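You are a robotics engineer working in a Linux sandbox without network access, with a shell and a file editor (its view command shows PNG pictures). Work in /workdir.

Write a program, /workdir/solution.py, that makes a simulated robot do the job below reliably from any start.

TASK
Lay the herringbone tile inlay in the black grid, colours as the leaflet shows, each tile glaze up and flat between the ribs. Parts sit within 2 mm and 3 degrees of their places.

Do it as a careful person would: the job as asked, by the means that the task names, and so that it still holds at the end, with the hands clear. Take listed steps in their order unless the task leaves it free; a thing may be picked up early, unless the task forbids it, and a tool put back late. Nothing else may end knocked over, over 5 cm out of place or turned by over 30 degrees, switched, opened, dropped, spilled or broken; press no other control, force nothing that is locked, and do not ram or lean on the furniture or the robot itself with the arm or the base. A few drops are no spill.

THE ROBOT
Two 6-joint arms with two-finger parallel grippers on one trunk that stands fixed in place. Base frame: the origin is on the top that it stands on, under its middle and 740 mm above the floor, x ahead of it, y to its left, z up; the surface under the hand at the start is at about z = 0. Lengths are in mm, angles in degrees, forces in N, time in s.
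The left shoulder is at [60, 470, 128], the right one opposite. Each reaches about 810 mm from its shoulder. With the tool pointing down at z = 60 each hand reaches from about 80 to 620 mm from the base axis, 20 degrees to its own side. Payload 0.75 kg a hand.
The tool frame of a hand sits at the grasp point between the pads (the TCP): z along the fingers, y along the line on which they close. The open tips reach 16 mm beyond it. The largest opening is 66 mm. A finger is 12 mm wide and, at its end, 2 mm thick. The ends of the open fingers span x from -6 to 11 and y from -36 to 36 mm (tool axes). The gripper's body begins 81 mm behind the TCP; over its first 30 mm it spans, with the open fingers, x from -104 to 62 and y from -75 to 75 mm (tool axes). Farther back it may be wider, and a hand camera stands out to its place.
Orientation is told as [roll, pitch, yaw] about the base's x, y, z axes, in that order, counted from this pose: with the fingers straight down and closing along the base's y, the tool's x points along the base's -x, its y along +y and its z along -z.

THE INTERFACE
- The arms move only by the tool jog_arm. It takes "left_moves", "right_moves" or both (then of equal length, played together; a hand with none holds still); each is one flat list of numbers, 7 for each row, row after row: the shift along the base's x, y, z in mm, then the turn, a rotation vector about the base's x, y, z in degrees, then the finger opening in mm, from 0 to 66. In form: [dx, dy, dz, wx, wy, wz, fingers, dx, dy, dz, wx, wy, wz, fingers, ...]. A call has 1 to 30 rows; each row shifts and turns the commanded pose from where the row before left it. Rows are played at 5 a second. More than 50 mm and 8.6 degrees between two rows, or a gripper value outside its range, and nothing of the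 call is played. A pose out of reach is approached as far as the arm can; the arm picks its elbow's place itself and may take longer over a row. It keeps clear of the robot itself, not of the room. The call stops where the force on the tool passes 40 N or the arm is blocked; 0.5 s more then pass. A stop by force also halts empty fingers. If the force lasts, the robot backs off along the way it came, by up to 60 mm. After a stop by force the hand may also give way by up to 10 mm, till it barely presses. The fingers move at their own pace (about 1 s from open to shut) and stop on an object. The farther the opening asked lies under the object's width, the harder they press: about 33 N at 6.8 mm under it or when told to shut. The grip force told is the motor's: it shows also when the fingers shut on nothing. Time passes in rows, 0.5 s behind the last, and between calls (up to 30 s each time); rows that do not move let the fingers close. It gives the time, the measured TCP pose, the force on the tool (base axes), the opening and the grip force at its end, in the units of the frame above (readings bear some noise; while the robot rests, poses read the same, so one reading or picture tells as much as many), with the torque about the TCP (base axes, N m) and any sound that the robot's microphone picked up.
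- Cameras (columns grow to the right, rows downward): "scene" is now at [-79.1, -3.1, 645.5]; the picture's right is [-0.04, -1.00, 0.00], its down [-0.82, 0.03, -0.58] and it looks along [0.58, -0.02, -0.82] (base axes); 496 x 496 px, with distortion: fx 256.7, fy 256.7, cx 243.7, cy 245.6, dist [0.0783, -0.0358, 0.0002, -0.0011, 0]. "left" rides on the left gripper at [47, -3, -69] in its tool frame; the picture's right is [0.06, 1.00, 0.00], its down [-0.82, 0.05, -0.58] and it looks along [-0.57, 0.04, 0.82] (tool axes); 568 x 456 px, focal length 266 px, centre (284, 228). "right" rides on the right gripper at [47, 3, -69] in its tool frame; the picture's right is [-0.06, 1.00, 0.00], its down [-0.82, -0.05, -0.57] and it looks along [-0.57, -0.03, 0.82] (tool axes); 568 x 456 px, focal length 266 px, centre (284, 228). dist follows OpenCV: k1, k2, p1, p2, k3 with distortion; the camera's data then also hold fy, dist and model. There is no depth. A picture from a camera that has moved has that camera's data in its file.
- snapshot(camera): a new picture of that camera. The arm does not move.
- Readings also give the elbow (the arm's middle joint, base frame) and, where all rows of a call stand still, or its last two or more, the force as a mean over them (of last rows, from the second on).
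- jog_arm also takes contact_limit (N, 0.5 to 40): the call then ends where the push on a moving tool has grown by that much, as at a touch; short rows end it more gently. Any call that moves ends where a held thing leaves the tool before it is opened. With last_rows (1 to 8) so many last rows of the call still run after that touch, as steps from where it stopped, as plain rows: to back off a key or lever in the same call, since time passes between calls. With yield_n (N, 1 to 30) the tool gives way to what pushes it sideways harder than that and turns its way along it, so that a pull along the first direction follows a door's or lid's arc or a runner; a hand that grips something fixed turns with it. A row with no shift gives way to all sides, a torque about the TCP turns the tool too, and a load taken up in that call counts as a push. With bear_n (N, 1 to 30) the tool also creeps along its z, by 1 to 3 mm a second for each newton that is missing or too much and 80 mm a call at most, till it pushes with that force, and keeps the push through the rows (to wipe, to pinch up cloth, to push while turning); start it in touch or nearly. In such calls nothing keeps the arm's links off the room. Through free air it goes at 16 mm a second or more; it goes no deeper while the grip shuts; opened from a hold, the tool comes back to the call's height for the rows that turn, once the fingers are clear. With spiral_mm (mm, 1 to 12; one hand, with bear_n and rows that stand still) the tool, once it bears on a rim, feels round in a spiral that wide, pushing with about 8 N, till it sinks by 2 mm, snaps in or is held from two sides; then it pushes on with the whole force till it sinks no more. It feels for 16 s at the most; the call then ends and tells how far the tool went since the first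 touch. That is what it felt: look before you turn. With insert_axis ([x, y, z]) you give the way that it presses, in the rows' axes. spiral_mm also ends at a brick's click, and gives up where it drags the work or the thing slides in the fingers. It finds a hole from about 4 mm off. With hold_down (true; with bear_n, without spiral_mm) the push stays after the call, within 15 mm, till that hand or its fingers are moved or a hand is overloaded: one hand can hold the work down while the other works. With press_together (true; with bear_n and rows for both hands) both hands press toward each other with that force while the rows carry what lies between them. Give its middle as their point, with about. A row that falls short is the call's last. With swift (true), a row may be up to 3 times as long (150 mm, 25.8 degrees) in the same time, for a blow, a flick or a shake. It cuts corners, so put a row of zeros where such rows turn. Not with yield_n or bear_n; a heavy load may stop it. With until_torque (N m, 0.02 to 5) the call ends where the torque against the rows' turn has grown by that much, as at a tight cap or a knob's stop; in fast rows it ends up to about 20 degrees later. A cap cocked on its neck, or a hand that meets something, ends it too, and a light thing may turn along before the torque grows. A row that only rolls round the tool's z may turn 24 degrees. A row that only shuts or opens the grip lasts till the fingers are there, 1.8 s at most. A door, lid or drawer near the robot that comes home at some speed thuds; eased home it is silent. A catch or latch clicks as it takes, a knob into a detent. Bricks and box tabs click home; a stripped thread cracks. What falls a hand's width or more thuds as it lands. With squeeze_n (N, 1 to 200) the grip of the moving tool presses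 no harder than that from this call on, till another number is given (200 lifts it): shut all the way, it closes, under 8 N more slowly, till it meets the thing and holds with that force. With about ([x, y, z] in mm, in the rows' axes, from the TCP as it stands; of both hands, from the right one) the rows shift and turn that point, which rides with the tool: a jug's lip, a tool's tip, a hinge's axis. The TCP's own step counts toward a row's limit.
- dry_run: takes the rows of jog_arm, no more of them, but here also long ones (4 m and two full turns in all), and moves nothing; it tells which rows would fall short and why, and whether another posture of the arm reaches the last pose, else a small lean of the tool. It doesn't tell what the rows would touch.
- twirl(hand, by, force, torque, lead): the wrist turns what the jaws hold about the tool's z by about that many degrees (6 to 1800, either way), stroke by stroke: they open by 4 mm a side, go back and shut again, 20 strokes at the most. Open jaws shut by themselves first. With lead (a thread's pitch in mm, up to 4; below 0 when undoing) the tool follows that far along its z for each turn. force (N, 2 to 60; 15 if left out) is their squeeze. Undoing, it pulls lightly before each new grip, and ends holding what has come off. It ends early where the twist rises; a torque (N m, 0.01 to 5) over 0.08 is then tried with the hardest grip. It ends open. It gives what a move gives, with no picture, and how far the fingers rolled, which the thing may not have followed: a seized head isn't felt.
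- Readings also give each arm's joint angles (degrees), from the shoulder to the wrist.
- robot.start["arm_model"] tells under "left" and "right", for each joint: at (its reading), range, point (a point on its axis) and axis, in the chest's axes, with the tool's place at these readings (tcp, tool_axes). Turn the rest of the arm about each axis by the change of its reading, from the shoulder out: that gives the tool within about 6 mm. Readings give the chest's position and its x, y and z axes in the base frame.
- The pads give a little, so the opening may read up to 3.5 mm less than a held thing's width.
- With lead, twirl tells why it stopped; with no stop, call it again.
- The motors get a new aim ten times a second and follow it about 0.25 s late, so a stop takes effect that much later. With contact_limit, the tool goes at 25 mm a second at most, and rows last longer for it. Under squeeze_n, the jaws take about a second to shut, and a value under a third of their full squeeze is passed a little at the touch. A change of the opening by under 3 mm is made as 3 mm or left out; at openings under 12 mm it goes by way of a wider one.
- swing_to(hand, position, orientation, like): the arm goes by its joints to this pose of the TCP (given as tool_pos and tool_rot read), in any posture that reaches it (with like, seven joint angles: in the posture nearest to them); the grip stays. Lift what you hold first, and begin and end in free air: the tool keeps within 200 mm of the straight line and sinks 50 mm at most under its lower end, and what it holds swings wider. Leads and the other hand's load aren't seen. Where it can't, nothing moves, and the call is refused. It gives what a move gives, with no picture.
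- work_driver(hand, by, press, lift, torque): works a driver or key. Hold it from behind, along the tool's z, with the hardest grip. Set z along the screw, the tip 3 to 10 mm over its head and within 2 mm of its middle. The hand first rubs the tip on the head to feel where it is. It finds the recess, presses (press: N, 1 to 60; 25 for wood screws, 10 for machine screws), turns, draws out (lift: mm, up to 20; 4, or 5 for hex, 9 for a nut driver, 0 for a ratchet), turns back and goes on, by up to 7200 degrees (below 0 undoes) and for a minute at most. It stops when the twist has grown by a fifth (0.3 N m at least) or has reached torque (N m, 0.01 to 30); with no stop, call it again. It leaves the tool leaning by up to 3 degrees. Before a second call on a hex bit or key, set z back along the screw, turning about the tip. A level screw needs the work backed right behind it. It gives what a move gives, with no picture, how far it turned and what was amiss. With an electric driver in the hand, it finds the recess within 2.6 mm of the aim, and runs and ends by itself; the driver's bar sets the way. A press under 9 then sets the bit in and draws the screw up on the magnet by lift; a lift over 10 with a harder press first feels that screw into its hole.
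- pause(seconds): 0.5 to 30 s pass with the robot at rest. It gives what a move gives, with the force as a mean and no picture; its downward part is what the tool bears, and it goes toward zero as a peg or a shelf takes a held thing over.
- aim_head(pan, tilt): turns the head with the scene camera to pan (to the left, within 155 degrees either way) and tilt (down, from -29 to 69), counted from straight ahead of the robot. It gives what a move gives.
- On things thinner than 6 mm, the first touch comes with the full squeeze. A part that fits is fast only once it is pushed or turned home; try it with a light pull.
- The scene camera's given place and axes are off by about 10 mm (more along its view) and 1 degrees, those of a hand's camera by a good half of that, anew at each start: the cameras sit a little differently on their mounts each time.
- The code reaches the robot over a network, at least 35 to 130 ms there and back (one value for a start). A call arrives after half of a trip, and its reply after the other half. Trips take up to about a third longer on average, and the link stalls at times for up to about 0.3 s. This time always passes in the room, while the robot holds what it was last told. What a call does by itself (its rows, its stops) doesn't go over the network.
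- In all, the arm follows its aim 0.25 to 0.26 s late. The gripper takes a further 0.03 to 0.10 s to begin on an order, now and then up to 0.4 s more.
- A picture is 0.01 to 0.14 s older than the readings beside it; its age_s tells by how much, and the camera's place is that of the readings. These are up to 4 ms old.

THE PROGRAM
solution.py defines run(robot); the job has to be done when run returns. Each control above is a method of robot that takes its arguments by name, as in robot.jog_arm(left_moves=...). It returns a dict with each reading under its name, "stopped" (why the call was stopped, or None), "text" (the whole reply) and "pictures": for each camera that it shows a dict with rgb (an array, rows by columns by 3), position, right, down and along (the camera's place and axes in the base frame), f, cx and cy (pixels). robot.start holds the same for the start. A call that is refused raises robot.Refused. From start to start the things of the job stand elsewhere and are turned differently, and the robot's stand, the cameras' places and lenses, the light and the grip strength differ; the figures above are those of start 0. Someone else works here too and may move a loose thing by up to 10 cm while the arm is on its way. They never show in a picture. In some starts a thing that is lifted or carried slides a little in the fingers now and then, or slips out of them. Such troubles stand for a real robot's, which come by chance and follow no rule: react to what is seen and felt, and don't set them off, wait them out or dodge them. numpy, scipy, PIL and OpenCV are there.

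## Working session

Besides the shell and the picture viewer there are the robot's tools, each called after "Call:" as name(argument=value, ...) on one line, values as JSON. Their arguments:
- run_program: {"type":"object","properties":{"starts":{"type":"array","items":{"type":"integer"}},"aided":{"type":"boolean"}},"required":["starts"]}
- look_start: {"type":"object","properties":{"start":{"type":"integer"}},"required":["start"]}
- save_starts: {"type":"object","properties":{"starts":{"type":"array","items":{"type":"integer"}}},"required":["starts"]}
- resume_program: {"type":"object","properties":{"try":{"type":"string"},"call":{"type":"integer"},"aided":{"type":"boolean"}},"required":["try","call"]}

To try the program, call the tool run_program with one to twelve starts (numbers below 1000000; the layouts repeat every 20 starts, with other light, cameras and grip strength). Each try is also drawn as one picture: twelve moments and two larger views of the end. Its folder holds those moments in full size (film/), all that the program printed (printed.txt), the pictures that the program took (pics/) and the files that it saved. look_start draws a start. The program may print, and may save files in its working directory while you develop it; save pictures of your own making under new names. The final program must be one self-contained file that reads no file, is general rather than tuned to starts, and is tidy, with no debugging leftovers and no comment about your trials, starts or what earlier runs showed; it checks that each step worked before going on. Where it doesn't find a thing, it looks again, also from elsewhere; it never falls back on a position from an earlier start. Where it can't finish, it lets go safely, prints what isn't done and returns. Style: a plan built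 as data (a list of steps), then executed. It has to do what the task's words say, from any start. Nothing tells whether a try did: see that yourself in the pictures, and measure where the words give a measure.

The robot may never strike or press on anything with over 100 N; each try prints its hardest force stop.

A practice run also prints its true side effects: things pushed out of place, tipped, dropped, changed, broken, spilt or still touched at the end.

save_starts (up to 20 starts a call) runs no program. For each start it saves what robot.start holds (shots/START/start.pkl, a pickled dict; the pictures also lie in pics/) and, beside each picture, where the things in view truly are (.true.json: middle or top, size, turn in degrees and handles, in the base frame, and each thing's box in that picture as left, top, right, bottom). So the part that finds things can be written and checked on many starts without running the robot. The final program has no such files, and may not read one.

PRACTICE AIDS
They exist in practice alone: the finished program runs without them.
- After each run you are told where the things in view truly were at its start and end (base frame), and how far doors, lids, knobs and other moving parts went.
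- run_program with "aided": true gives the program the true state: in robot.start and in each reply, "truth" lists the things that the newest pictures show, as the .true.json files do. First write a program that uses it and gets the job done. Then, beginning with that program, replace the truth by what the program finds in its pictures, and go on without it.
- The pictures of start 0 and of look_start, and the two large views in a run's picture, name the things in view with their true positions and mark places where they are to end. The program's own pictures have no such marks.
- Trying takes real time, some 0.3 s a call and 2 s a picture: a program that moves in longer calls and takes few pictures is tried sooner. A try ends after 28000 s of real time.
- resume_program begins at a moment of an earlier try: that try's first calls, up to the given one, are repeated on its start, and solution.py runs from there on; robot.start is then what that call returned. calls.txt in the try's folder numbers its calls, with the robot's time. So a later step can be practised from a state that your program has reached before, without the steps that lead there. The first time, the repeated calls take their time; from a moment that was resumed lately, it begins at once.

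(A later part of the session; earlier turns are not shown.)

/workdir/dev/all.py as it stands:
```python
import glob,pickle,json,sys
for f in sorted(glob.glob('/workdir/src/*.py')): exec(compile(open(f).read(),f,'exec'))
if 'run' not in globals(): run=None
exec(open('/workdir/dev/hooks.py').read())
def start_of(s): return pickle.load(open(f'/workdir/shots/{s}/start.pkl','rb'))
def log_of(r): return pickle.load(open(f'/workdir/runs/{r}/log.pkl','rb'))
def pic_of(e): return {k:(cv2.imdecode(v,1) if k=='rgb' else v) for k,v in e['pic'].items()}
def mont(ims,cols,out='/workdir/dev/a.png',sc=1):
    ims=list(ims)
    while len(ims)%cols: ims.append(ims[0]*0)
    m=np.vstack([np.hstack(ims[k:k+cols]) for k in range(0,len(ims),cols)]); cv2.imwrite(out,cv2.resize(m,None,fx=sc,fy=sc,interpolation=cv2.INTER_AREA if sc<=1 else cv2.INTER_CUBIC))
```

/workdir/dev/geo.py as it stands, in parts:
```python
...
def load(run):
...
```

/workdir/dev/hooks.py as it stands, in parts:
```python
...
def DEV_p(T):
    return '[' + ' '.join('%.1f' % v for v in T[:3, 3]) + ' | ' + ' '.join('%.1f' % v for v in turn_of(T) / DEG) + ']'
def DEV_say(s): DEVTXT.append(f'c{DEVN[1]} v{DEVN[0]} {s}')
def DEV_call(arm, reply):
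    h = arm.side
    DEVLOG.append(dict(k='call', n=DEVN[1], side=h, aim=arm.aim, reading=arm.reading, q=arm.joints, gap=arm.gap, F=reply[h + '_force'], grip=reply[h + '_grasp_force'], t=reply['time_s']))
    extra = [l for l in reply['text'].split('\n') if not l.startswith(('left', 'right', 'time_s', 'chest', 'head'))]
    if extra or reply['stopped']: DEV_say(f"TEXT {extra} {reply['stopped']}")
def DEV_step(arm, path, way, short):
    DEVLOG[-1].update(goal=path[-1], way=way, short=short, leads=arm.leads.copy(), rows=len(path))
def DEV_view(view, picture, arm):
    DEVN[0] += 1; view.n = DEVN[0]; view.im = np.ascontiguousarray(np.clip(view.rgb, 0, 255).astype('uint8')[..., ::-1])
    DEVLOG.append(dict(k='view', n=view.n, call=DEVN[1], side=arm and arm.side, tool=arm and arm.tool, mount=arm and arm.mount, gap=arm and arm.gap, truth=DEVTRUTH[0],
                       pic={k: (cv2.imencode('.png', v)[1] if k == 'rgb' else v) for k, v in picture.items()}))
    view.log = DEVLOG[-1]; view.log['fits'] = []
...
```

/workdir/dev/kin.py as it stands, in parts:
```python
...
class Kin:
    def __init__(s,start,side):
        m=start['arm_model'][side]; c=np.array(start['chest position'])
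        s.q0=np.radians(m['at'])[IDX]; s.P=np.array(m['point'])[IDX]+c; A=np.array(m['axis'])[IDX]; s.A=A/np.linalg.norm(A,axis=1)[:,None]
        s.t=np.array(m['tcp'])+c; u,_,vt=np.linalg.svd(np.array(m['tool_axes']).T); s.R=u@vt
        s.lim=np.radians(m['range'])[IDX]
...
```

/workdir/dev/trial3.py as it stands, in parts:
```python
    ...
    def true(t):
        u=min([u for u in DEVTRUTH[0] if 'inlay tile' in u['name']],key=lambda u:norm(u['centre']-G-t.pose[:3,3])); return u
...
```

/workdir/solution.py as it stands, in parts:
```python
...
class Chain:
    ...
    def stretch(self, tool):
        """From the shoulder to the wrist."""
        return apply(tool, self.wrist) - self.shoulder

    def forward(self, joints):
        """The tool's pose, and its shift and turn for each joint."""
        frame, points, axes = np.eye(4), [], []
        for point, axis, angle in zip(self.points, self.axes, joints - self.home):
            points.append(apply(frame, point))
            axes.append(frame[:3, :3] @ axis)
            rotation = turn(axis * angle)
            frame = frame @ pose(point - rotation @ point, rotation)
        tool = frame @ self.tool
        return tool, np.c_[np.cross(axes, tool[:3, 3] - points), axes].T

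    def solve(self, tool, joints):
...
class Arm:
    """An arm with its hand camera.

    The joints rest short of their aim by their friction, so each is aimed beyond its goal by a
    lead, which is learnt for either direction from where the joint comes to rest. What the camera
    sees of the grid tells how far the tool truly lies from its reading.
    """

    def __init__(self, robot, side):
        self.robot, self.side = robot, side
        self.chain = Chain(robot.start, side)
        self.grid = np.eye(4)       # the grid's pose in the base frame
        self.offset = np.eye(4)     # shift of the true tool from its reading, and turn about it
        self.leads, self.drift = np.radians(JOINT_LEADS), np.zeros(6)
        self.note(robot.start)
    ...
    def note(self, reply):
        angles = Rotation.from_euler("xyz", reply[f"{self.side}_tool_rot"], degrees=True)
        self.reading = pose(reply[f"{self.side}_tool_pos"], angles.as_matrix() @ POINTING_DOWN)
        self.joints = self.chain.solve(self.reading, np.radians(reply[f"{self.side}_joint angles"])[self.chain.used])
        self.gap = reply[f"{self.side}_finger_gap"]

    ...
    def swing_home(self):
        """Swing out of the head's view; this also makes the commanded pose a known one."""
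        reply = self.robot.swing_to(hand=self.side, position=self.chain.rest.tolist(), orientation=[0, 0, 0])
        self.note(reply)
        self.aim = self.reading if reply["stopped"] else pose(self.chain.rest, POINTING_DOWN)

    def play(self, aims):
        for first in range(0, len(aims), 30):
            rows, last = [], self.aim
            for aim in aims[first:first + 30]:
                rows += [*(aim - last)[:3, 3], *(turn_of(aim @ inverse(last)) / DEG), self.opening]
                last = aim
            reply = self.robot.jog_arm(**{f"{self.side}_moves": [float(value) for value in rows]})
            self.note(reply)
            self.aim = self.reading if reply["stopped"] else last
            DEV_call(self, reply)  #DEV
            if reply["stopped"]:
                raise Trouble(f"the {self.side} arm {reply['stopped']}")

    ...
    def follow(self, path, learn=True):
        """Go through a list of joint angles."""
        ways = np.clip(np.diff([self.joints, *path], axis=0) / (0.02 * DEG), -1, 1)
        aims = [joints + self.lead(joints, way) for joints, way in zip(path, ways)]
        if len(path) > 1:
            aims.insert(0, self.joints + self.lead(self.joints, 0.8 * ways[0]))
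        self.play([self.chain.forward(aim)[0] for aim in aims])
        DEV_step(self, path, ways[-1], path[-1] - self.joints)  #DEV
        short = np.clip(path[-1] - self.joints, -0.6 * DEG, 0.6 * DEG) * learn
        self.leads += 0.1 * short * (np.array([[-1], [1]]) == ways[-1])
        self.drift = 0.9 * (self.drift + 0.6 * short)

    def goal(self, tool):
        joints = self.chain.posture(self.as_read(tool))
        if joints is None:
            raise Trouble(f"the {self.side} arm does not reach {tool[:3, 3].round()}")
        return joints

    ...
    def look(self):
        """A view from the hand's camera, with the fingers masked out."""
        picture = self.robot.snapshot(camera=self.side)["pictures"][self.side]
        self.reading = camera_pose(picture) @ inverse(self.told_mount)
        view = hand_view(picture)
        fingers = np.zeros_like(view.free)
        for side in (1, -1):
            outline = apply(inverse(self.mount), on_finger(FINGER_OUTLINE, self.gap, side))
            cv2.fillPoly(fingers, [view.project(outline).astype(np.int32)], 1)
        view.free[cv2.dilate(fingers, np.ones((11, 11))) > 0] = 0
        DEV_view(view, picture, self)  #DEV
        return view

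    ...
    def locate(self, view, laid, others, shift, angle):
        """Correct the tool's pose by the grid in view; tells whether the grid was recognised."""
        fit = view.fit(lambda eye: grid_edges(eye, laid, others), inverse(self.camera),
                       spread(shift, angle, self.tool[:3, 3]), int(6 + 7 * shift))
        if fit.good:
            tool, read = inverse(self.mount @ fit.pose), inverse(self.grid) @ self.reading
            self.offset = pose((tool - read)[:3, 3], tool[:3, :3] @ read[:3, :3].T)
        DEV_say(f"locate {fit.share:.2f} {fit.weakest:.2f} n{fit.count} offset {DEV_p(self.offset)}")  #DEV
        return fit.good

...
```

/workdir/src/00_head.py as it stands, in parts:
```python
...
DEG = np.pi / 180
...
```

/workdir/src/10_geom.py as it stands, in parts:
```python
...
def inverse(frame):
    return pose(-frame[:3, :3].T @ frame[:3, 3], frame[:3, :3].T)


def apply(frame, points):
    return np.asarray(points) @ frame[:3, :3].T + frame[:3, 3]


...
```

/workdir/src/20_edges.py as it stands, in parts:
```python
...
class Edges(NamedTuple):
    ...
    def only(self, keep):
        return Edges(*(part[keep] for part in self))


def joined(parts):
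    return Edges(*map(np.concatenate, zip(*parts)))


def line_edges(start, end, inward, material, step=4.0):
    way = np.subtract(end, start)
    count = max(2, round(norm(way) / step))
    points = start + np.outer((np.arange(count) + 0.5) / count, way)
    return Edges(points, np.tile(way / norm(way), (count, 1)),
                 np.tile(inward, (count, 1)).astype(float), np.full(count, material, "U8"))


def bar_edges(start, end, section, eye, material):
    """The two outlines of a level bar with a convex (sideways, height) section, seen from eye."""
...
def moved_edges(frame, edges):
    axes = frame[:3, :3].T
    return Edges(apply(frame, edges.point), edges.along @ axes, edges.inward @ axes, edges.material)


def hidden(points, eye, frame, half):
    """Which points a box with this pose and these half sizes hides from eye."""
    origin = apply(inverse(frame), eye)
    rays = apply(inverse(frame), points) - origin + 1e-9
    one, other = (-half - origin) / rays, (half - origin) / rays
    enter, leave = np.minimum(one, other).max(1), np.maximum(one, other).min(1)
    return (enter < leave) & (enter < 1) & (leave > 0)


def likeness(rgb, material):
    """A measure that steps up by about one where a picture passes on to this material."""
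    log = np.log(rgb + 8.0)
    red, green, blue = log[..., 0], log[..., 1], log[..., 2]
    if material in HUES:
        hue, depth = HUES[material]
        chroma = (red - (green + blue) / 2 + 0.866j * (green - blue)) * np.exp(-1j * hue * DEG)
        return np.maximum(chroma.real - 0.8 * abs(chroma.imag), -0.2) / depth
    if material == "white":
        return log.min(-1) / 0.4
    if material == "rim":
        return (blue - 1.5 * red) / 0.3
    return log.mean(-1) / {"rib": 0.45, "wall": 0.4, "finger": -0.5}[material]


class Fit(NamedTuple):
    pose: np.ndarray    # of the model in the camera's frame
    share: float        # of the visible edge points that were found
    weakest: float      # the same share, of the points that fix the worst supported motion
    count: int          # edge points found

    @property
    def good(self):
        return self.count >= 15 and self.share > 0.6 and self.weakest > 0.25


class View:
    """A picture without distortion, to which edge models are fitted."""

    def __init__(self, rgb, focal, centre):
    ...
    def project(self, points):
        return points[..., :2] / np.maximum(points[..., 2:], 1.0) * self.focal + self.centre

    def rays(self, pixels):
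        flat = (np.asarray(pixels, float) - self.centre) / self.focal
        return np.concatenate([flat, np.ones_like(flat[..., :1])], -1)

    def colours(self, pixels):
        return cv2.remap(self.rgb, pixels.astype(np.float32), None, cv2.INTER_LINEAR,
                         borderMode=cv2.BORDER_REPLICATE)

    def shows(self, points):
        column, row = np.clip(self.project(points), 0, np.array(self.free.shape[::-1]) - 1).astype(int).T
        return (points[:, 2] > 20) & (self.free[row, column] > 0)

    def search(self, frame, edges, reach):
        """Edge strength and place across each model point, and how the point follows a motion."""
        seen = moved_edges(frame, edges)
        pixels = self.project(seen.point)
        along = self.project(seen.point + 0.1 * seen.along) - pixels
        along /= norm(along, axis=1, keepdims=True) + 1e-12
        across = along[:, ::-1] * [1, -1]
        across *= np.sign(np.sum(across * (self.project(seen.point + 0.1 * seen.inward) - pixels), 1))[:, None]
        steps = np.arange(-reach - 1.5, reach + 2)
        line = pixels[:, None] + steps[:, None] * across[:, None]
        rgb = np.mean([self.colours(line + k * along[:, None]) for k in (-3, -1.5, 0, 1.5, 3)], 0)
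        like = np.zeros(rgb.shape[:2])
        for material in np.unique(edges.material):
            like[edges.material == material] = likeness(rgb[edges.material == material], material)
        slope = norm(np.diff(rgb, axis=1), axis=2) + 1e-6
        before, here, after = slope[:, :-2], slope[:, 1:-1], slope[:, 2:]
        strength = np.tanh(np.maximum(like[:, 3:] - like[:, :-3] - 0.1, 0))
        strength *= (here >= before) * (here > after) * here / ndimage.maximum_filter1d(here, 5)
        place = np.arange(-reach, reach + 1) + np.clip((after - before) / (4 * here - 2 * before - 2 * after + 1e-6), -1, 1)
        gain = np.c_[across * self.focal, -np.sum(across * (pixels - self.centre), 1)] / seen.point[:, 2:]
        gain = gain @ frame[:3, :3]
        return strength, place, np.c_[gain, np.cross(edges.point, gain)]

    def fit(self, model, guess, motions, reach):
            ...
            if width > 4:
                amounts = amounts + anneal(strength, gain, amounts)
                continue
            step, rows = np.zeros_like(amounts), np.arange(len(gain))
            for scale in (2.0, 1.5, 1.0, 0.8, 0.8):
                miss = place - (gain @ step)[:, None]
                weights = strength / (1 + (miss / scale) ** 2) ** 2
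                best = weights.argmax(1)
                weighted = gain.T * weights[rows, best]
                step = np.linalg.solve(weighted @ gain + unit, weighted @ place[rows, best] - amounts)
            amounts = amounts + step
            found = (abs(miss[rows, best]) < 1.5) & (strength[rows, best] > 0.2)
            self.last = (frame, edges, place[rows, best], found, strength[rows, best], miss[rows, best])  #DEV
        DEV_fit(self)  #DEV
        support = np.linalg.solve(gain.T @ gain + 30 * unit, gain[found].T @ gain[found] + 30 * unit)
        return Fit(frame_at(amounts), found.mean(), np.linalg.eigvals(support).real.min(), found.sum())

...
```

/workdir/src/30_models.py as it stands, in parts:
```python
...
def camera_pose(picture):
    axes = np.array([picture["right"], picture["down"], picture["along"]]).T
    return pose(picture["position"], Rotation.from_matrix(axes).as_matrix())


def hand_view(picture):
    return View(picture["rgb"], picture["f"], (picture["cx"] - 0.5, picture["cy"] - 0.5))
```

View /workdir/dev/a.png

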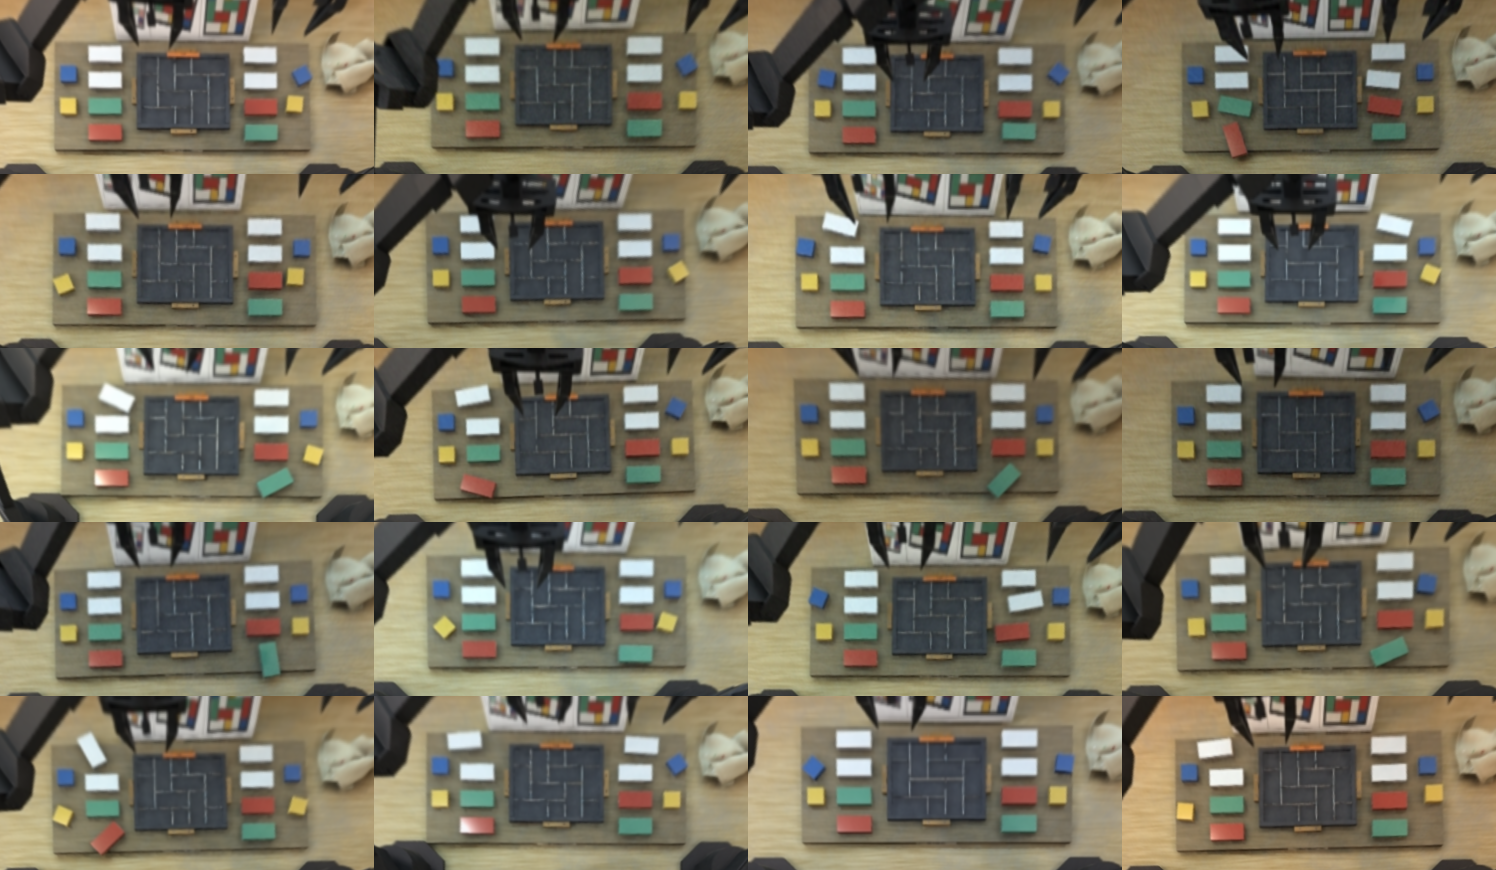

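```bash
cd /workdir && cat > dev/tmp.py <<'E'
exec(open('dev/all.py').read())
def scene_view(p):
    K=np.array([[p['f'],0,p['cx']-.5],[0,p['fy'],p['cy']-.5],[0,0,1]])
    return View(cv2.undistort(p['rgb'],K,p['dist']),p['f'],K[:2,2])
COL='blue white yellow white green green red red white white yellow blue'.split()
S={}
for s in range(20):
    p=start_of(s)['pictures']['scene']; v=scene_view(p); C=camera_pose(p)
    T=json.load(open(glob.glob(f'/workdir/shots/{s}/pics/*scene*true.json')[0]))['things']
    g=np.array([t for t in T if t['name']=='setting grid'][0]['centre'])
    tl=np.array([t['centre'] for t in T if 'inlay tile' in t['name']])+(0,0,5)
    if len(tl)<12: continue
    col=lambda P:v.colours(v.project(apply(inverse(C),np.array(P,float)[None])))[0]
    def sc(d):
        return sum(min(1,likeness(col([t+d+e for e in ((0,0,0),(14,0,0),(-14,0,0),(0,14,0),(0,-14,0))]),c).mean()/2) for t,c in zip(tl,COL) if c!='white')
    d=max((np.array([x,y,0]) for x in range(-48,49,6) for y in range(-48,49,6)),key=sc)
    for c,x in zip(COL,col(tl+d)): S.setdefault(c,[]).append(x)
    for n,P in dict(grid=[(-26,26,0),(-78,-52,0)],board=[(-130,100,-5),(-120,-340,-5),(0,-170,0)],table=[(-220,0,-17),(-150,-480,-17)],cloth=[(100,-520,20)],label=[(111,25,5)],cleat=[(-127,0,3)]).items():
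        S.setdefault(n,[]).extend(col(g+d+P))
def stats(S):
  for k,x in S.items():
    l=np.log(np.array(x)+8); c=l[:,0]-(l[:,1]+l[:,2])/2+.866j*(l[:,1]-l[:,2]); m=np.median(c.real)+1j*np.median(c.imag)
    P=lambda a:np.percentile(a,[2,50,98])
    print('%-7s'%k,len(x),'hue',(P(np.angle(c/m))+np.angle(m))/DEG,'sat',P(abs(c)),'max',P(np.max(x,1)),'re',P(c.real),'im',P(c.imag))
stats(S)
S={}
for r in (0,1,2,8):
    L=log_of(f'005_start{r}'); T=L[0]['truth']; tl=np.array([t['centre'] for t in T if 'inlay tile' in t['name']])+(0,0,5);g=np.array([t for t in T if t['name']=='setting grid'][0]['centre'])
    P=np.r_[tl,g+[(-26,26,0),(-78,-52,0),(78,0,0),(-145,100,-5),(-120,-350,-5),(-120,350,-5)]]
    for e in L[2:]:
        for h,p in e.get('pictures',{}).items():
            if h=='scene': continue
            v=hand_view(p); X=apply(inverse(camera_pose(p)),P); px=v.project(X)
            for c,x,ok,w in zip(COL+['grid']*3+['board']*3,v.colours(px[None])[0],v.shows(X)&(px[:,1]<170)&(X[:,2]<250),px):
                if ok: S.setdefault(c,[]).append(x)
stats(S)
E
python3 dev/tmp.py
```

```text
blue    40 hue [-151.51 -148.25 -144.89] sat [0.55 0.69 0.84] max [122.56 156.9  187.66] re [-0.74 -0.58 -0.45] im [-0.41 -0.36 -0.3 ]
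white   80 hue [-295.54 -168.02 -154.59] sat [0.02 0.08 0.14] max [184.66 233.84 254.85] re [-0.13 -0.08  0.01] im [-0.04 -0.01  0.02]
yellow  40 hue [48.83 53.18 56.32] sat [0.62 0.73 0.81] max [166.58 205.67 243.24] re [0.36 0.44 0.52] im [0.51 0.58 0.64]
green   40 hue [150.06 160.59 168.17] sat [0.34 0.42 0.49] max [118.72 147.61 175.67] re [-0.47 -0.39 -0.3 ] im [0.09 0.14 0.18]
red     40 hue [ 6.63 10.52 13.34] sat [0.5  0.73 0.86] max [127.28 158.65 203.84] re [0.49 0.72 0.84] im [0.08 0.13 0.17]
grid    40 hue [-161.86 -151.95 -131.91] sat [0.02 0.14 0.23] max [56.59 74.11 87.56] re [-0.2  -0.12 -0.01] im [-0.11 -0.06 -0.01]
board   60 hue [40.25 50.45 67.18] sat [0.13 0.21 0.35] max [ 73.57 106.04 132.51] re [0.05 0.14 0.26] im [0.12 0.17 0.24]
table   40 hue [42.11 50.5  63.08] sat [0.18 0.27 0.37] max [131.48 159.7  185.16] re [0.09 0.17 0.27] im [0.15 0.2  0.25]
cloth   20 hue [ 40.82  67.02 106.56] sat [0.08 0.12 0.26] max [141.94 181.92 222.01] re [-0.02  0.05  0.2 ] im [0.07 0.11 0.17]
label   20 hue [26.99 31.64 69.8 ] sat [0.06 0.69 0.79] max [ 26.92 146.23 192.77] re [0.03 0.59 0.67] im [0.05 0.36 0.43]
cleat   20 hue [38.3  43.57 46.66] sat [0.34 0.4  0.53] max [ 83.88 129.26 157.37] re [0.24 0.3  0.41] im [0.23 0.28 0.34]
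green   25 hue [135.68 157.6  164.87] sat [0.27 0.39 0.48] max [103.76 132.69 164.8 ] re [-0.46 -0.36 -0.19] im [0.11 0.15 0.23]
yellow  13 hue [49.5  53.85 54.82] sat [0.74 0.84 1.  ] max [163.9  196.1  239.04] re [0.43 0.49 0.64] im [0.61 0.68 0.77]
white   15 hue [-284.53 -174.09 -159.11] sat [0.   0.04 0.11] max [173.7  227.53 254.4 ] re [-0.11 -0.04  0.01] im [-0.03 -0.01  0.03]
red     26 hue [ 8.35 11.2  51.97] sat [0.03 0.7  0.95] max [121.31 170.08 254.81] re [0.02 0.69 0.94] im [0.02 0.13 0.2 ]
grid    52 hue [-212.83 -151.9   -84.34] sat [0.01 0.13 0.18] max [ 46.24  75.58 109.34] re [-0.16 -0.11  0.01] im [-0.09 -0.06  0.01]
board   9 hue [39.46 48.49 55.09] sat [0.19 0.26 0.37] max [ 95.37 115.44 129.6 ] re [0.11 0.17 0.29] im [0.15 0.2  0.24]
blue    1 hue [-148.08 -148.08 -148.08] sat [0.66 0.66 0.66] max [116.58 116.58 116.58] re [-0.56 -0.56 -0.56] im [-0.35 -0.35 -0.35]
```

```bash
cd /workdir && cp -r src dev/src_v1 && cat > src/00_head.py <<'E'
"""Lay a herringbone tile inlay into its setting grid, in the colours that the leaflet shows.

The head's camera finds the grid and the loose tiles and reads the leaflet. A plan, a list of steps,
is then built and executed. The hands' cameras guide and check each step by fitting edge models of
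the grid and the tiles. After any trouble the bench is surveyed and the rest is planned anew.

Poses are 4 x 4 matrices. Unless named otherwise they are in the grid's frame, whose origin is on
the table under the grid's middle, with x toward the grid's TOP label and z up. A tile's own origin
is the middle of its glazed face, with x along its length. Lengths are in mm, angles in radians.
"""

from dataclasses import dataclass, replace
from itertools import product
from typing import Callable, NamedTuple

import cv2
import numpy as np
from numpy.linalg import norm
from scipy import ndimage
from scipy.optimize import linear_sum_assignment
from scipy.spatial.transform import Rotation

DEG = np.pi / 180
UP = np.array([0.0, 0.0, 1.0])
POINTING_DOWN = np.diag([-1.0, 1.0, -1.0])
CORNERS = np.array([[1, 1], [1, -1], [-1, -1], [-1, 1]])

# The kit. Each letter is a pocket of the grid; the alphabet gives the leaflet's laying order.
CELLS = ("ABCFF",
         "DBEEI",
         "DGGHI",
         "JJKHL")
PITCH, WIDTH, THICKNESS, GLAZE = 52.0, 48.5, 11.0, 7.6
BOARD_Z, FLOOR_Z, RIM_Z, RIM = 12.0, 17.0, 22.0, 13.8
FIELD = np.array([len(CELLS), len(CELLS[0])]) * PITCH / 2
RIB_SECTION = [(side * y, z) for side in (1, -1) for y, z in ((1.1, FLOOR_Z), (1.1, 19.5), (0.4, 21.2))]
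LEAFLET_FOOT, LEAFLET_SLOPE = 170.0, 54 * DEG   # it leans back from behind the board

# For each glaze its hue in degrees, and the saturations at which it begins to show and is plain.
GLAZES = {"red": (10, 0.2, 0.5), "yellow": (53, 0.35, 0.62), "green": (160, 0.05, 0.3), "blue": (212, 0.22, 0.48)}
COLOURS = (*GLAZES, "white")

# A hand in the tool's frame; for a finger, y is counted outward from its pad.
FINGER_END = np.array([(8.6, 0, 16), (-1.7, 0, 16)])
FINGER_EDGES = (((7.6, 0, 16), (-0.7, 0, 16), (0, 1, 0)),
                ((-2.3, 0.13, 14.4), (-16.24, 4.03, -24), (0, 1, 0)),
                ((8.3, 2.28, 15), (14.17, 14.92, -14), (-1, 0, 0)))
FINGER_OUTLINE = (*FINGER_END, (-30.7, 8, -64), (-20, 60, -64), (20, 60, -50), (18, 23.2, -33), (8.3, 2.28, 15))
HAND_BODY = np.array(list(product((-104, 62), (-75, 75), (-81, -111))))

# An arm: its resting place from the shoulder, and by how many degrees each joint of the stretched
# arm lags when it moves backward and forward.
REST = np.array([190.0, 0.0, 110.0])
JOINT_LEADS = ((-0.18, -2.6, -0.9, -0.15, -0.18, -0.1),
               (0.2, -0.5, -0.1, 0.15, 0.3, 0.2))
JOINT_SCATTER = 0.08 * DEG

# Handling.
OPEN, SHUT, LOOSE = 57.0, 38.0, 52.0    # finger openings: round a tile, on it, just off it
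GRIP_DEPTH = 5.0                        # of the middle of the fingers' ends under a tile's face
JOINT_DEPTH = 2.0                       # how deep the fingers fit between two laid tiles
LOOK_HEIGHT = 40.0                      # over a grip, for looking and carrying
LEANS = {-29: 2, -22: 0, -16: 0.5, 0: 14, 20: 22, 32: 28}   # degrees: cost; below 0 the camera looks straight down
ROUGH = (2.0, 2.0, 3.0, 2.0, 2.0, 1.5)  # slack in mm and degrees: on the way, at a grip, at a release
LEVEL = (2.0, 2.0, 0.9, 1.5, 1.5, 2.0)
EXACT = (0.55, 0.55, 1.5, 2.0, 2.0, 0.7)
MOST_TROUBLES = 10                      # over one pocket
E
cat > src/10_geom.py <<'E'


# ---------------------------------------------------------------- geometry

def turn(vector):
    """Rotation matrix of a rotation vector."""
    return cv2.Rodrigues(np.asarray(vector, float))[0]


def turn_of(matrix):
    """Rotation vector of a rotation matrix or a pose."""
    return Rotation.from_matrix(matrix[:3, :3]).as_rotvec()


def pose(place=(0, 0, 0), axes=np.eye(3)):
    result = np.eye(4)
    result[:3, :3], result[:3, 3] = axes, place
    return result


def flat_pose(x, y, z, yaw):
    return pose((x, y, z), turn((0, 0, yaw)))


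def inverse(frame):
    return pose(-frame[:3, :3].T @ frame[:3, 3], frame[:3, :3].T)


def apply(frame, points):
    return np.asarray(points) @ frame[:3, :3].T + frame[:3, 3]


def raised(frame, height):
    return pose((0, 0, height)) @ frame


def yaw_of(frame):
    return np.arctan2(frame[1, 0], frame[0, 0])


def wrap(angle):
    return (angle + np.pi) % (2 * np.pi) - np.pi


def ramp(value, low, high):
    return np.clip((value - low) / (high - low), 0, 1)


def difference(goal, frame):
    """The shift and the turn that lead from a pose to a goal."""
    return np.r_[(goal - frame)[:3, 3], turn_of(goal @ inverse(frame))]


def sizes(shift, degrees):
    return np.r_[np.broadcast_to(shift, 3), np.broadcast_to(degrees, 3) * DEG]


def spread(shift, degrees, pivot=(0, 0, 0)):
    """Small motions (columns: shift, turn) that span the uncertainty of a pose."""
    motions = np.eye(6)
    motions[:3, 3:] = np.cross(pivot, np.eye(3)).T
    return motions * sizes(shift, degrees)


def damped_step(gain, miss, usual):
    """The least-squares step that undoes a miss, kept near its usual size."""
    return np.linalg.solve(gain.T @ gain + np.eye(gain.shape[1]) / usual ** 2, gain.T @ miss)


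def lattice(half, step):
    """Points at z = 0 that fill a rectangle round the origin."""
    x, y = (np.arange(-(size // step), size // step + 1) * step for size in half)
    return np.stack(np.broadcast_arrays(x[:, None], y, 0.0), -1)


class Box(NamedTuple):
    pose: np.ndarray
    half: np.ndarray

    def distance(self, points):
        """How far points lie outside; below zero for those inside."""
        return (abs(apply(inverse(self.pose), points)) - self.half).max(-1)

    def hides(self, points, eye):
        origin = apply(inverse(self.pose), eye)
        rays = apply(inverse(self.pose), points) - origin + 1e-9
        one, other = (-self.half - origin) / rays, (self.half - origin) / rays
        enter, leave = np.minimum(one, other).max(1), np.maximum(one, other).min(1)
        return (enter < leave) & (enter < 1) & (leave > 0)
E
python3 - <<'E'
s=open('src/20_edges.py').read()
a=s.index('def hidden('); b=s.index('class Fit(')
s=s[:a]+'''def likeness(rgb, material):
    """From 0 to 1, how much colours look like a glaze or like the black grid."""
    red, green, blue = np.moveaxis(np.log(rgb + 8.0), -1, 0)
    chroma = red - (green + blue) / 2 + 0.866j * (green - blue)
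    hue, faint, plain = GLAZES.get(material, GLAZES["yellow"])
    chroma = chroma * np.exp(-1j * hue * DEG)
    if material in GLAZES:
        return ramp(chroma.real - 0.8 * abs(chroma.imag), faint, plain) * ramp(rgb.max(-1), 40, 80)
    unlike_wood = ramp(chroma.real, 0.14, 0.04)
    return unlike_wood * (ramp(rgb.mean(-1), 110, 165) if material == "white" else ramp(rgb.max(-1), 135, 100))


def contrast(rgb, material):
    """From 0 to 1, how clearly each row of colours passes on to a material at each of its places."""
    def rise(measure):
        outside = np.maximum(measure[:, :-7], measure[:, 2:-5])
        return np.tanh(np.maximum(np.maximum(measure[:, 5:-2], measure[:, 7:]) - outside - 0.1, 0))

    log = np.log(rgb + 8.0)
    if material in GLAZES:
        return np.maximum(rise(2 * likeness(rgb, material)), 0.6 * rise(log.max(-1) / 0.5))
    if material == "white":
        return rise(log.min(-1) / 0.4) * (0.4 + 0.6 * likeness(rgb[:, 7:], material))
    if material == "rim":
        return rise((log[..., 2] - 1.5 * log[..., 0]) / 0.3)
    return rise(log.mean(-1) / {"rib": 0.45, "wall": 0.4, "finger": -0.5}[material])


'''+s[b:]
s=s.replace('''        column, row = np.clip(self.project(points), 0, np.array(self.free.shape[::-1]) - 1).astype(int).T
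        return (points[:, 2] > 20) & (self.free[row, column] > 0)''','''        pixels = np.clip(self.project(points), 0, np.array(self.free.shape[::-1]) - 1).astype(int)
        return (points[..., 2] > 20) & (self.free[pixels[..., 1], pixels[..., 0]] > 0)''')
s=s.replace('''    def rays(self, pixels):
        flat = (np.asarray(pixels, float) - self.centre) / self.focal
        return np.concatenate([flat, np.ones_like(flat[..., :1])], -1)

''','')
s=s.replace('steps = np.arange(-reach - 1.5, reach + 2)','steps = np.arange(-reach - 3.5, reach + 4)')
s=s.replace('''        like = np.zeros(rgb.shape[:2])
        for material in np.unique(edges.material):
            like[edges.material == material] = likeness(rgb[edges.material == material], material)
        slope = norm(np.diff(rgb, axis=1), axis=2) + 1e-6
''','''        strength = np.zeros((len(rgb), 2 * reach + 1))
        for material in np.unique(edges.material):
            strength[edges.material == material] = contrast(rgb[edges.material == material], material)
        slope = norm(np.diff(rgb[:, 2:-2], axis=1), axis=2) + 1e-6
''')
s=s.replace('''        strength = np.tanh(np.maximum(like[:, 3:] - like[:, :-3] - 0.1, 0))
''','')
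s=s.replace("weighted = gain.T * weights[rows, best]","weighted = 0.3 * gain.T * weights[rows, best]")
s=s.replace("def line_edges(start, end, inward, material, step=4.0):","def line_edges(start, end, inward, material, step=3.0):")
open('src/20_edges.py','w').write(s)
E
cat > src/30_models.py <<'E'


# ---------------------------------------------------------------- the things and their edges

class Trouble(Exception):
    """A step did not go as it should."""


class Moved(Trouble):
    """A tile was found, but not as the plan has it."""


@dataclass(eq=False)
class Tile:
    """A tile where it lies, or a pocket as the tile that belongs in it."""
    colour: str
    cells: int
    pose: np.ndarray

    def __str__(self):
        return f"{'square' if self.cells == 1 else 'long'} {self.colour} tile"

    @property
    def half(self):
        return np.array([WIDTH + (self.cells - 1) * PITCH, WIDTH]) / 2

    @property
    def face(self):
        return apply(self.pose, lattice(self.half - 5, 6))

    def fits(self, pocket):
        return (self.colour, self.cells) == (pocket.colour, pocket.cells)

    def turnings(self):
        """The poses that are all the same to this tile."""
        return [self.pose @ flat_pose(0, 0, 0, angle * DEG) for angle in range(0, 360, 90 * self.cells)]

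    def box(self, margin=0.0, above=0.0):
        return Box(self.pose @ pose((0, 0, -THICKNESS / 2)), np.r_[self.half + margin, THICKNESS / 2 + above])

    def covers(self, other):
        return self.box(5, 100).distance(other.face).min() < 0

    def edges(self, eye, others, depth=GLAZE):
        """Outline of the rounded glaze down to a depth, in the tile's frame, less what others hide."""
        depth = 0.5 if self.colour == "white" else depth
        parts = []
        for axis, (length, side) in zip(np.eye(3), (self.half, self.half[::-1])):
            profile = (side - 0.5, 0), (side, -0.5), (side, min(0.5 - depth, -0.5)), (side - 0.5, -depth)
            section = [(sign * y, z) for sign in (1, -1) for y, z in profile]
            parts += bar_edges(axis * (2 - length), axis * (length - 2), section, eye, self.colour)
        edges = joined(parts)
        for other in others:
            if other is not self:
                edges = edges.only(~other.box(1.2).hides(apply(self.pose, edges.point), apply(self.pose, eye)))
        return edges


def cell_middle(row, column):
    return FIELD - (np.array([row, column]) + 0.5) * PITCH


def all_cells():
    return product(range(len(CELLS)), range(len(CELLS[0])))


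def make_pockets():
    pockets = []
    for name in sorted(set("".join(CELLS))):
        middles = np.array([cell_middle(row, column) for row, column in all_cells() if CELLS[row][column] == name])
        yaw = 90 * DEG * (np.ptp(middles[:, 1]) > 0)
        pockets.append(Tile("", len(middles), flat_pose(*middles.mean(0), FLOOR_Z + THICKNESS, yaw)))
    return pockets


def grid_edges(eye, laid=(), loose=()):
    """Ribs, frame and laid tiles as seen from eye, less what tiles hide."""
    parts = []
    for (row, column), (down, right) in product(all_cells(), ((0, 1), (1, 0))):
        if (row + down, column + right) in all_cells() and CELLS[row][column] != CELLS[row + down][column + right]:
            middle = np.r_[cell_middle(row + down / 2, column + right / 2), 0]
            end = np.array([right, down, 0]) * (PITCH / 2 - 4)
            parts += bar_edges(middle - end, middle + end, RIB_SECTION, eye, "rib")
    for axis, sign in product((0, 1), (1, -1)):
        out, along = sign * np.eye(3)[axis], np.eye(3)[1 - axis]
        for beyond, inward, material in ((0.2, out, "wall"), (RIM, -out, "rim")):
            middle, end = out * (FIELD[axis] + beyond), along * (FIELD[1 - axis] + beyond - 2)
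            from_within = (middle - eye) @ out > 0
            middle[2] = RIM_Z if from_within else BOARD_Z
            if from_within or material == "rim":
                parts.append(line_edges(middle - end, middle + end, inward, material))
    edges = joined(parts)
    for tile in (*laid, *loose):
        edges = edges.only(~tile.box(1.2).hides(edges.point, eye))
    faces = [moved_edges(tile.pose, tile.edges(apply(inverse(tile.pose), eye), loose, 0.5)) for tile in laid]
    edges = joined([edges, *faces])
    return edges.only(norm(edges.point - eye, axis=1) < 2.5 * (eye[2] - FLOOR_Z))


def on_finger(points, gap, side):
    return (np.array(points) + (0, gap / 2, 0)) * (1, side, 1)


def finger_edges(gap):
    return joined([line_edges(*on_finger((start, end), gap, side), np.multiply(inward, (1, side, 1)), "finger", 1.5)
                   for side in (1, -1) for start, end, inward in FINGER_EDGES])


def into_leaflet(tool):
    """How far along x the hand's body would reach into the leaflet."""
    x, _, z = apply(tool, HAND_BODY).T
    return np.max(x - z / np.tan(LEAFLET_SLOPE)) - LEAFLET_FOOT


def camera_pose(picture):
    axes = np.array([picture["right"], picture["down"], picture["along"]]).T
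    return pose(picture["position"], Rotation.from_matrix(axes).as_matrix())


def view_of(picture):
    rgb, focal, (cx, cy) = picture["rgb"], picture["f"], (picture["cx"] - 0.5, picture["cy"] - 0.5)
    if "dist" in picture:
        lens, ideal = (np.array([[focal, 0, cx], [0, fy, cy], [0, 0, 1]]) for fy in (picture["fy"], focal))
        rgb = cv2.undistort(rgb, lens, np.array(picture["dist"]), None, ideal)
    return View(rgb, focal, (cx, cy))
E
cat > src/40_arm.py <<'E'


# ---------------------------------------------------------------- the arms

class Chain:
    """Kinematics of an arm in the base frame; with all joints at zero it points straight up."""

    AXES = np.array([(0, 0, -1), (0, 1, 0), (0, 1, 0), (0, 0, -1), (0, 1, 0), (0, 0, -1)])

    def __init__(self, start, side):
        model, chest = start["arm_model"][side], np.array(start["chest position"])
        used = [i for i, axis in enumerate(model["axis"]) if any(axis)]
        _, self.shoulder, elbow, _, wrist, _ = np.array(model["point"])[used] + chest
        tool = pose(model["tcp"] + chest, np.transpose(model["tool_axes"]))
        self.upper, self.fore, self.hand = norm(np.diff([self.shoulder, elbow, wrist, tool[:3, 3]], axis=0), axis=1)
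        self.span = self.upper + self.fore
        zeros = self.posture(tool) - np.radians(model["at"])[used]
        self.limits = np.radians(model["range"])[used].T + zeros

    def forward(self, joints):
        """The tool's pose, and its shift and turn for each joint."""
        frame, points, axes = pose(self.shoulder), [], []
        for axis, angle, link in zip(self.AXES, joints, (0, self.upper, self.fore, 0, self.hand, 0)):
            points.append(frame[:3, 3])
            axes.append(frame[:3, :3] @ axis)
            frame = frame @ pose(axes=turn(axis * angle)) @ pose(UP * link)
        return frame, np.c_[np.cross(axes, frame[:3, 3] - points), axes].T

    def stretch(self, tool):
        """From the shoulder to the wrist."""
        return tool[:3, 3] - self.hand * tool[:3, 2] - self.shoulder

    def posture(self, tool):
        """Joint angles for a pose, with the elbow up and the wrist unflipped."""
        x, y, z = self.stretch(tool)
        bend = (x * x + y * y + z * z - self.upper ** 2 - self.fore ** 2) / (2 * self.upper * self.fore)
        waist, elbow = -np.arctan2(y, x), np.arccos(np.clip(bend, -1, 1))
        shoulder = np.arctan2(np.hypot(x, y), z) - np.angle(self.upper + self.fore * np.exp(1j * elbow))
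        rest = turn((0, -shoulder - elbow, 0)) @ turn((0, 0, waist)) @ tool[:3, :3]
        return np.array([waist, shoulder, elbow, -np.arctan2(rest[1, 2], rest[0, 2]),
                         np.arccos(np.clip(rest[2, 2], -1, 1)), -np.arctan2(rest[2, 1], -rest[2, 0])])

    def leeway(self, joints):
        """The least angle that is left to any joint."""
        return min(np.min(joints - self.limits[0]), np.min(self.limits[1] - joints))


class Arm:
    """An arm with its hand camera.

    The joints rest short of their aim by their friction, so each is aimed beyond its goal by a
    lead, which is learnt for either direction from where the joint comes to rest. What the camera
    sees of the grid tells how far the tool truly lies from its reading.
    """

    def __init__(self, robot, side):
        self.robot, self.side = robot, side
        self.chain = Chain(robot.start, side)
        self.home = pose(self.chain.shoulder + REST, POINTING_DOWN)
        self.grid = np.eye(4)       # the grid's pose in the base frame
        self.offset = np.eye(4)     # shift of the true tool from its reading, and turn about it
        self.hold = None            # a held tile's pose in the tool's frame
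        self.leads = np.radians(JOINT_LEADS)
        self.note(robot.start)
        self.aim, self.opening = self.reading, OPEN
        self.mount = inverse(self.reading) @ camera_pose(robot.start["pictures"][side])

    def note(self, reply):
        angles = Rotation.from_euler("xyz", reply[f"{self.side}_tool_rot"], degrees=True)
        self.reading = pose(reply[f"{self.side}_tool_pos"], angles.as_matrix() @ POINTING_DOWN)
        self.joints = self.chain.posture(self.reading)
        self.gap = reply[f"{self.side}_finger_gap"]

    @property
    def tool(self):
        return self.as_true(self.reading)

    @property
    def camera(self):
        return self.tool @ self.mount

    @property
    def grips(self):
        return self.opening == SHUT and abs(self.gap - WIDTH + 1) < 3

    def as_true(self, reading):
        read = inverse(self.grid) @ reading
        return pose(read[:3, 3] + self.offset[:3, 3], self.offset[:3, :3] @ read[:3, :3])

    def as_read(self, tool):
        return self.grid @ pose(tool[:3, 3] - self.offset[:3, 3], self.offset[:3, :3].T @ tool[:3, :3])

    def correct(self, camera):
        """Take note that the camera truly has this pose now."""
        tool, read = camera @ inverse(self.mount), inverse(self.grid) @ self.reading
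        self.offset = pose((tool - read)[:3, 3], tool[:3, :3] @ read[:3, :3].T)

    def swing_home(self):
        """Swing out of the head's view; this also makes the commanded pose a known one."""
        reply = self.robot.swing_to(hand=self.side, position=self.home[:3, 3].tolist(), orientation=[0, 0, 0])
        self.note(reply)
        self.aim = self.reading if reply["stopped"] else self.home

    def go_home(self):
        if norm((self.home - self.reading)[:3, 3]) > 30:
            self.move(self.as_true(self.home))

    def play(self, aims):
        for first in range(0, len(aims), 30):
            rows, last = [], self.aim
            for aim in aims[first:first + 30]:
                rows += [*(difference(aim, last) / sizes(1, 1)).tolist(), self.opening]
                last = aim
            reply = self.robot.jog_arm(**{f"{self.side}_moves": rows})
            self.note(reply)
            self.aim = self.reading if reply["stopped"] else last
            DEV_call(self, reply)  #DEV
            if reply["stopped"]:
                raise Trouble(reply["stopped"])

    def set_fingers(self, opening):
        self.opening = opening
        self.play([self.aim] * 4)

    def aim_for(self, joints, way):
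        """The pose to command so that the joints come here going this way (1, -1), or stay (0)."""
        lead = self.leads.mean(0) + way * (self.leads[1] - self.leads[0]) / 2
        lead[1] *= norm(self.chain.stretch(self.chain.forward(joints)[0])[:2]) / self.chain.span
        return self.chain.forward(joints + lead)[0]

    def follow(self, path, learn=True):
        """Go through a list of joint angles."""
        ways = np.clip(np.diff([self.joints, *path], axis=0) / (0.02 * DEG), -1, 1)
        take_up = [self.aim_for(self.joints, 0.8 * ways[0])] if len(path) > 1 else []
        self.play(take_up + [self.aim_for(joints, way) for joints, way in zip(path, ways)])
        DEV_step(self, path, ways[-1], path[-1] - self.joints)  #DEV
        short = np.clip(path[-1] - self.joints, -0.6 * DEG, 0.6 * DEG) * learn
        self.leads += short * (0.2 + 0.08 * np.outer((-1, 1), ways[-1]))
        self.leads += 0.05 * (np.radians(JOINT_LEADS) - self.leads)

    def move(self, tool, pace=25.0, learn=True):
        """Go to a pose by about `pace` mm a row, turning about the vertical the way that the wrist can.

        The way is straight but for where the leaflet or the arm's reach bends it.
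        """
        start, goal = self.reading, self.as_read(tool)
        last = self.chain.posture(goal)
        if norm(self.chain.stretch(goal)) > self.chain.span - 4 or self.chain.leeway(last) < 2 * DEG:
            raise Trouble(f"the {self.side} arm does not reach {tool[:3, 3].round()}")
        reach = max(self.chain.span - 30, norm(self.chain.stretch(start)), norm(self.chain.stretch(goal)))
        yaw = (last - self.joints) @ (-1, 0, 0, 0, 0, 1)
        yaw += wrap(yaw_of(goal) - yaw_of(start) - yaw)
        tilt = turn_of(flat_pose(0, 0, 0, -yaw) @ goal @ inverse(start))
        count = int(1.3 * max(norm((goal - start)[:3, 3]) / pace, np.hypot(yaw, norm(tilt)) / (6 * DEG))) + 2
        path = []
        for time in np.arange(1, count) / count:
            part = 0.4 * time + 0.6 * time ** 2 * (3 - 2 * time)
            way = pose((start + part * (goal - start))[:3, 3], turn(UP * part * yaw) @ turn(part * tilt) @ start[:3, :3])
            way[:3, 3] -= self.grid[:3, 0] * max(0, into_leaflet(self.as_true(way)))
            wrist = self.chain.stretch(way)
            way[:2, 3] -= wrist[:2] * max(0, 1 - reach / norm(wrist))
            path.append(self.chain.posture(way))
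        self.follow(path + [last], learn)

    def miss(self, tool, slack):
        """The way to a pose, in parts of the slack (mm and degrees)."""
        return difference(self.as_read(tool), self.reading) / sizes(slack[:3], slack[3:])

    def settle(self, tool, slack, tries=6):
        """Creep to within the slack of a pose. Joints scatter, so only those move that are worth it."""
        for _ in range(tries):
            miss = self.miss(tool, slack)
            if norm(miss) < 1:
                break
            gain = self.chain.forward(self.joints)[1] / sizes(slack[:3], slack[3:])[:, None]
            steps = [damped_step(gain * moving, miss, 2 * DEG) for moving in product((1, 0), repeat=6) if any(moving)]
            scatter = (norm(gain, axis=0) * JOINT_SCATTER) ** 2
            step = min(steps, key=lambda step: norm(miss - gain @ step) ** 2 + scatter @ (step != 0))
            self.follow([self.joints + step / max(1, abs(step).max() / (2 * DEG))])
        DEV_say(f"settle {_} {norm(self.miss(tool, slack)):.2f} ext {norm(self.chain.stretch(self.reading)):.0f} {slack[0]} {slack[2]}")  #DEV

    def snapshot(self):
        picture = self.robot.snapshot(camera=self.side)["pictures"][self.side]
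        return DEV_view(view_of(picture), picture, self)  #DEV
        return view_of(picture)

    def look(self):
        """A view from the hand's camera, with the fingers masked out."""
        view = self.snapshot()
        fingers = np.zeros_like(view.free)
        for side in (1, -1):
            outline = apply(inverse(self.mount), on_finger(FINGER_OUTLINE, self.gap, side))
            cv2.fillPoly(fingers, [view.project(outline).astype(np.int32)], 1)
        view.free[cv2.dilate(fingers, np.ones((11, 11))) > 0] = 0
        return view

    def calibrate(self, view):
        """Find the camera's true seat on the hand from the fingers' outlines; tells whether it did."""
        fit = view.fit(lambda eye: finger_edges(self.gap), inverse(self.mount), spread(5, 0.5, self.mount[:3, 3]), 60)
        if fit.share > 0.8:
            self.mount = inverse(fit.pose)
        return fit.share > 0.8

    def locate(self, view, laid, loose, shift, degrees):
        """Correct the tool's pose by the grid in view; tells whether the grid was recognised."""
        DEV_job(view, 'locate', self, None, laid, loose, shift, degrees)  #DEV
        fit = view.fit(lambda eye: grid_edges(eye, laid, loose), inverse(self.camera),
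                       spread(shift, degrees, self.tool[:3, 3]), int(6 + 7 * shift))
        if fit.good:
            self.correct(inverse(fit.pose))
        DEV_say(f"locate {'' if fit.good else 'BAD '}{fit.share:.2f} {fit.weakest:.2f} n{fit.count} offset {DEV_p(self.offset)}")  #DEV
        return fit.good

    def find(self, view, tile, others, shift, degrees):
        """Correct a tile's pose by the view; tells whether the tile was recognised."""
        DEV_job(view, 'find', self, tile, others, [], shift, degrees)  #DEV
        fit = view.fit(lambda eye: tile.edges(eye, others), inverse(self.camera) @ tile.pose,
                       spread(shift, degrees), int(8 + 6 * np.max(shift)))
        face = replace(tile, pose=fit.pose).face
        rgb = view.colours(view.project(face))[view.shows(face)]
        found = fit.good and len(rgb) > 0 and np.maximum(likeness(rgb, tile.colour), ramp(rgb.max(1), 170, 230)).mean() > 0.4
        DEV_say(f"find {'' if found else 'BAD '}{tile} {fit.share:.2f} {fit.weakest:.2f} n{fit.count} d {DEV_p(inverse(tile.pose) @ self.camera @ fit.pose)}")  #DEV
        if found:
            tile.pose = self.camera @ fit.pose
        return found
E
```

```text
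(no output)
```

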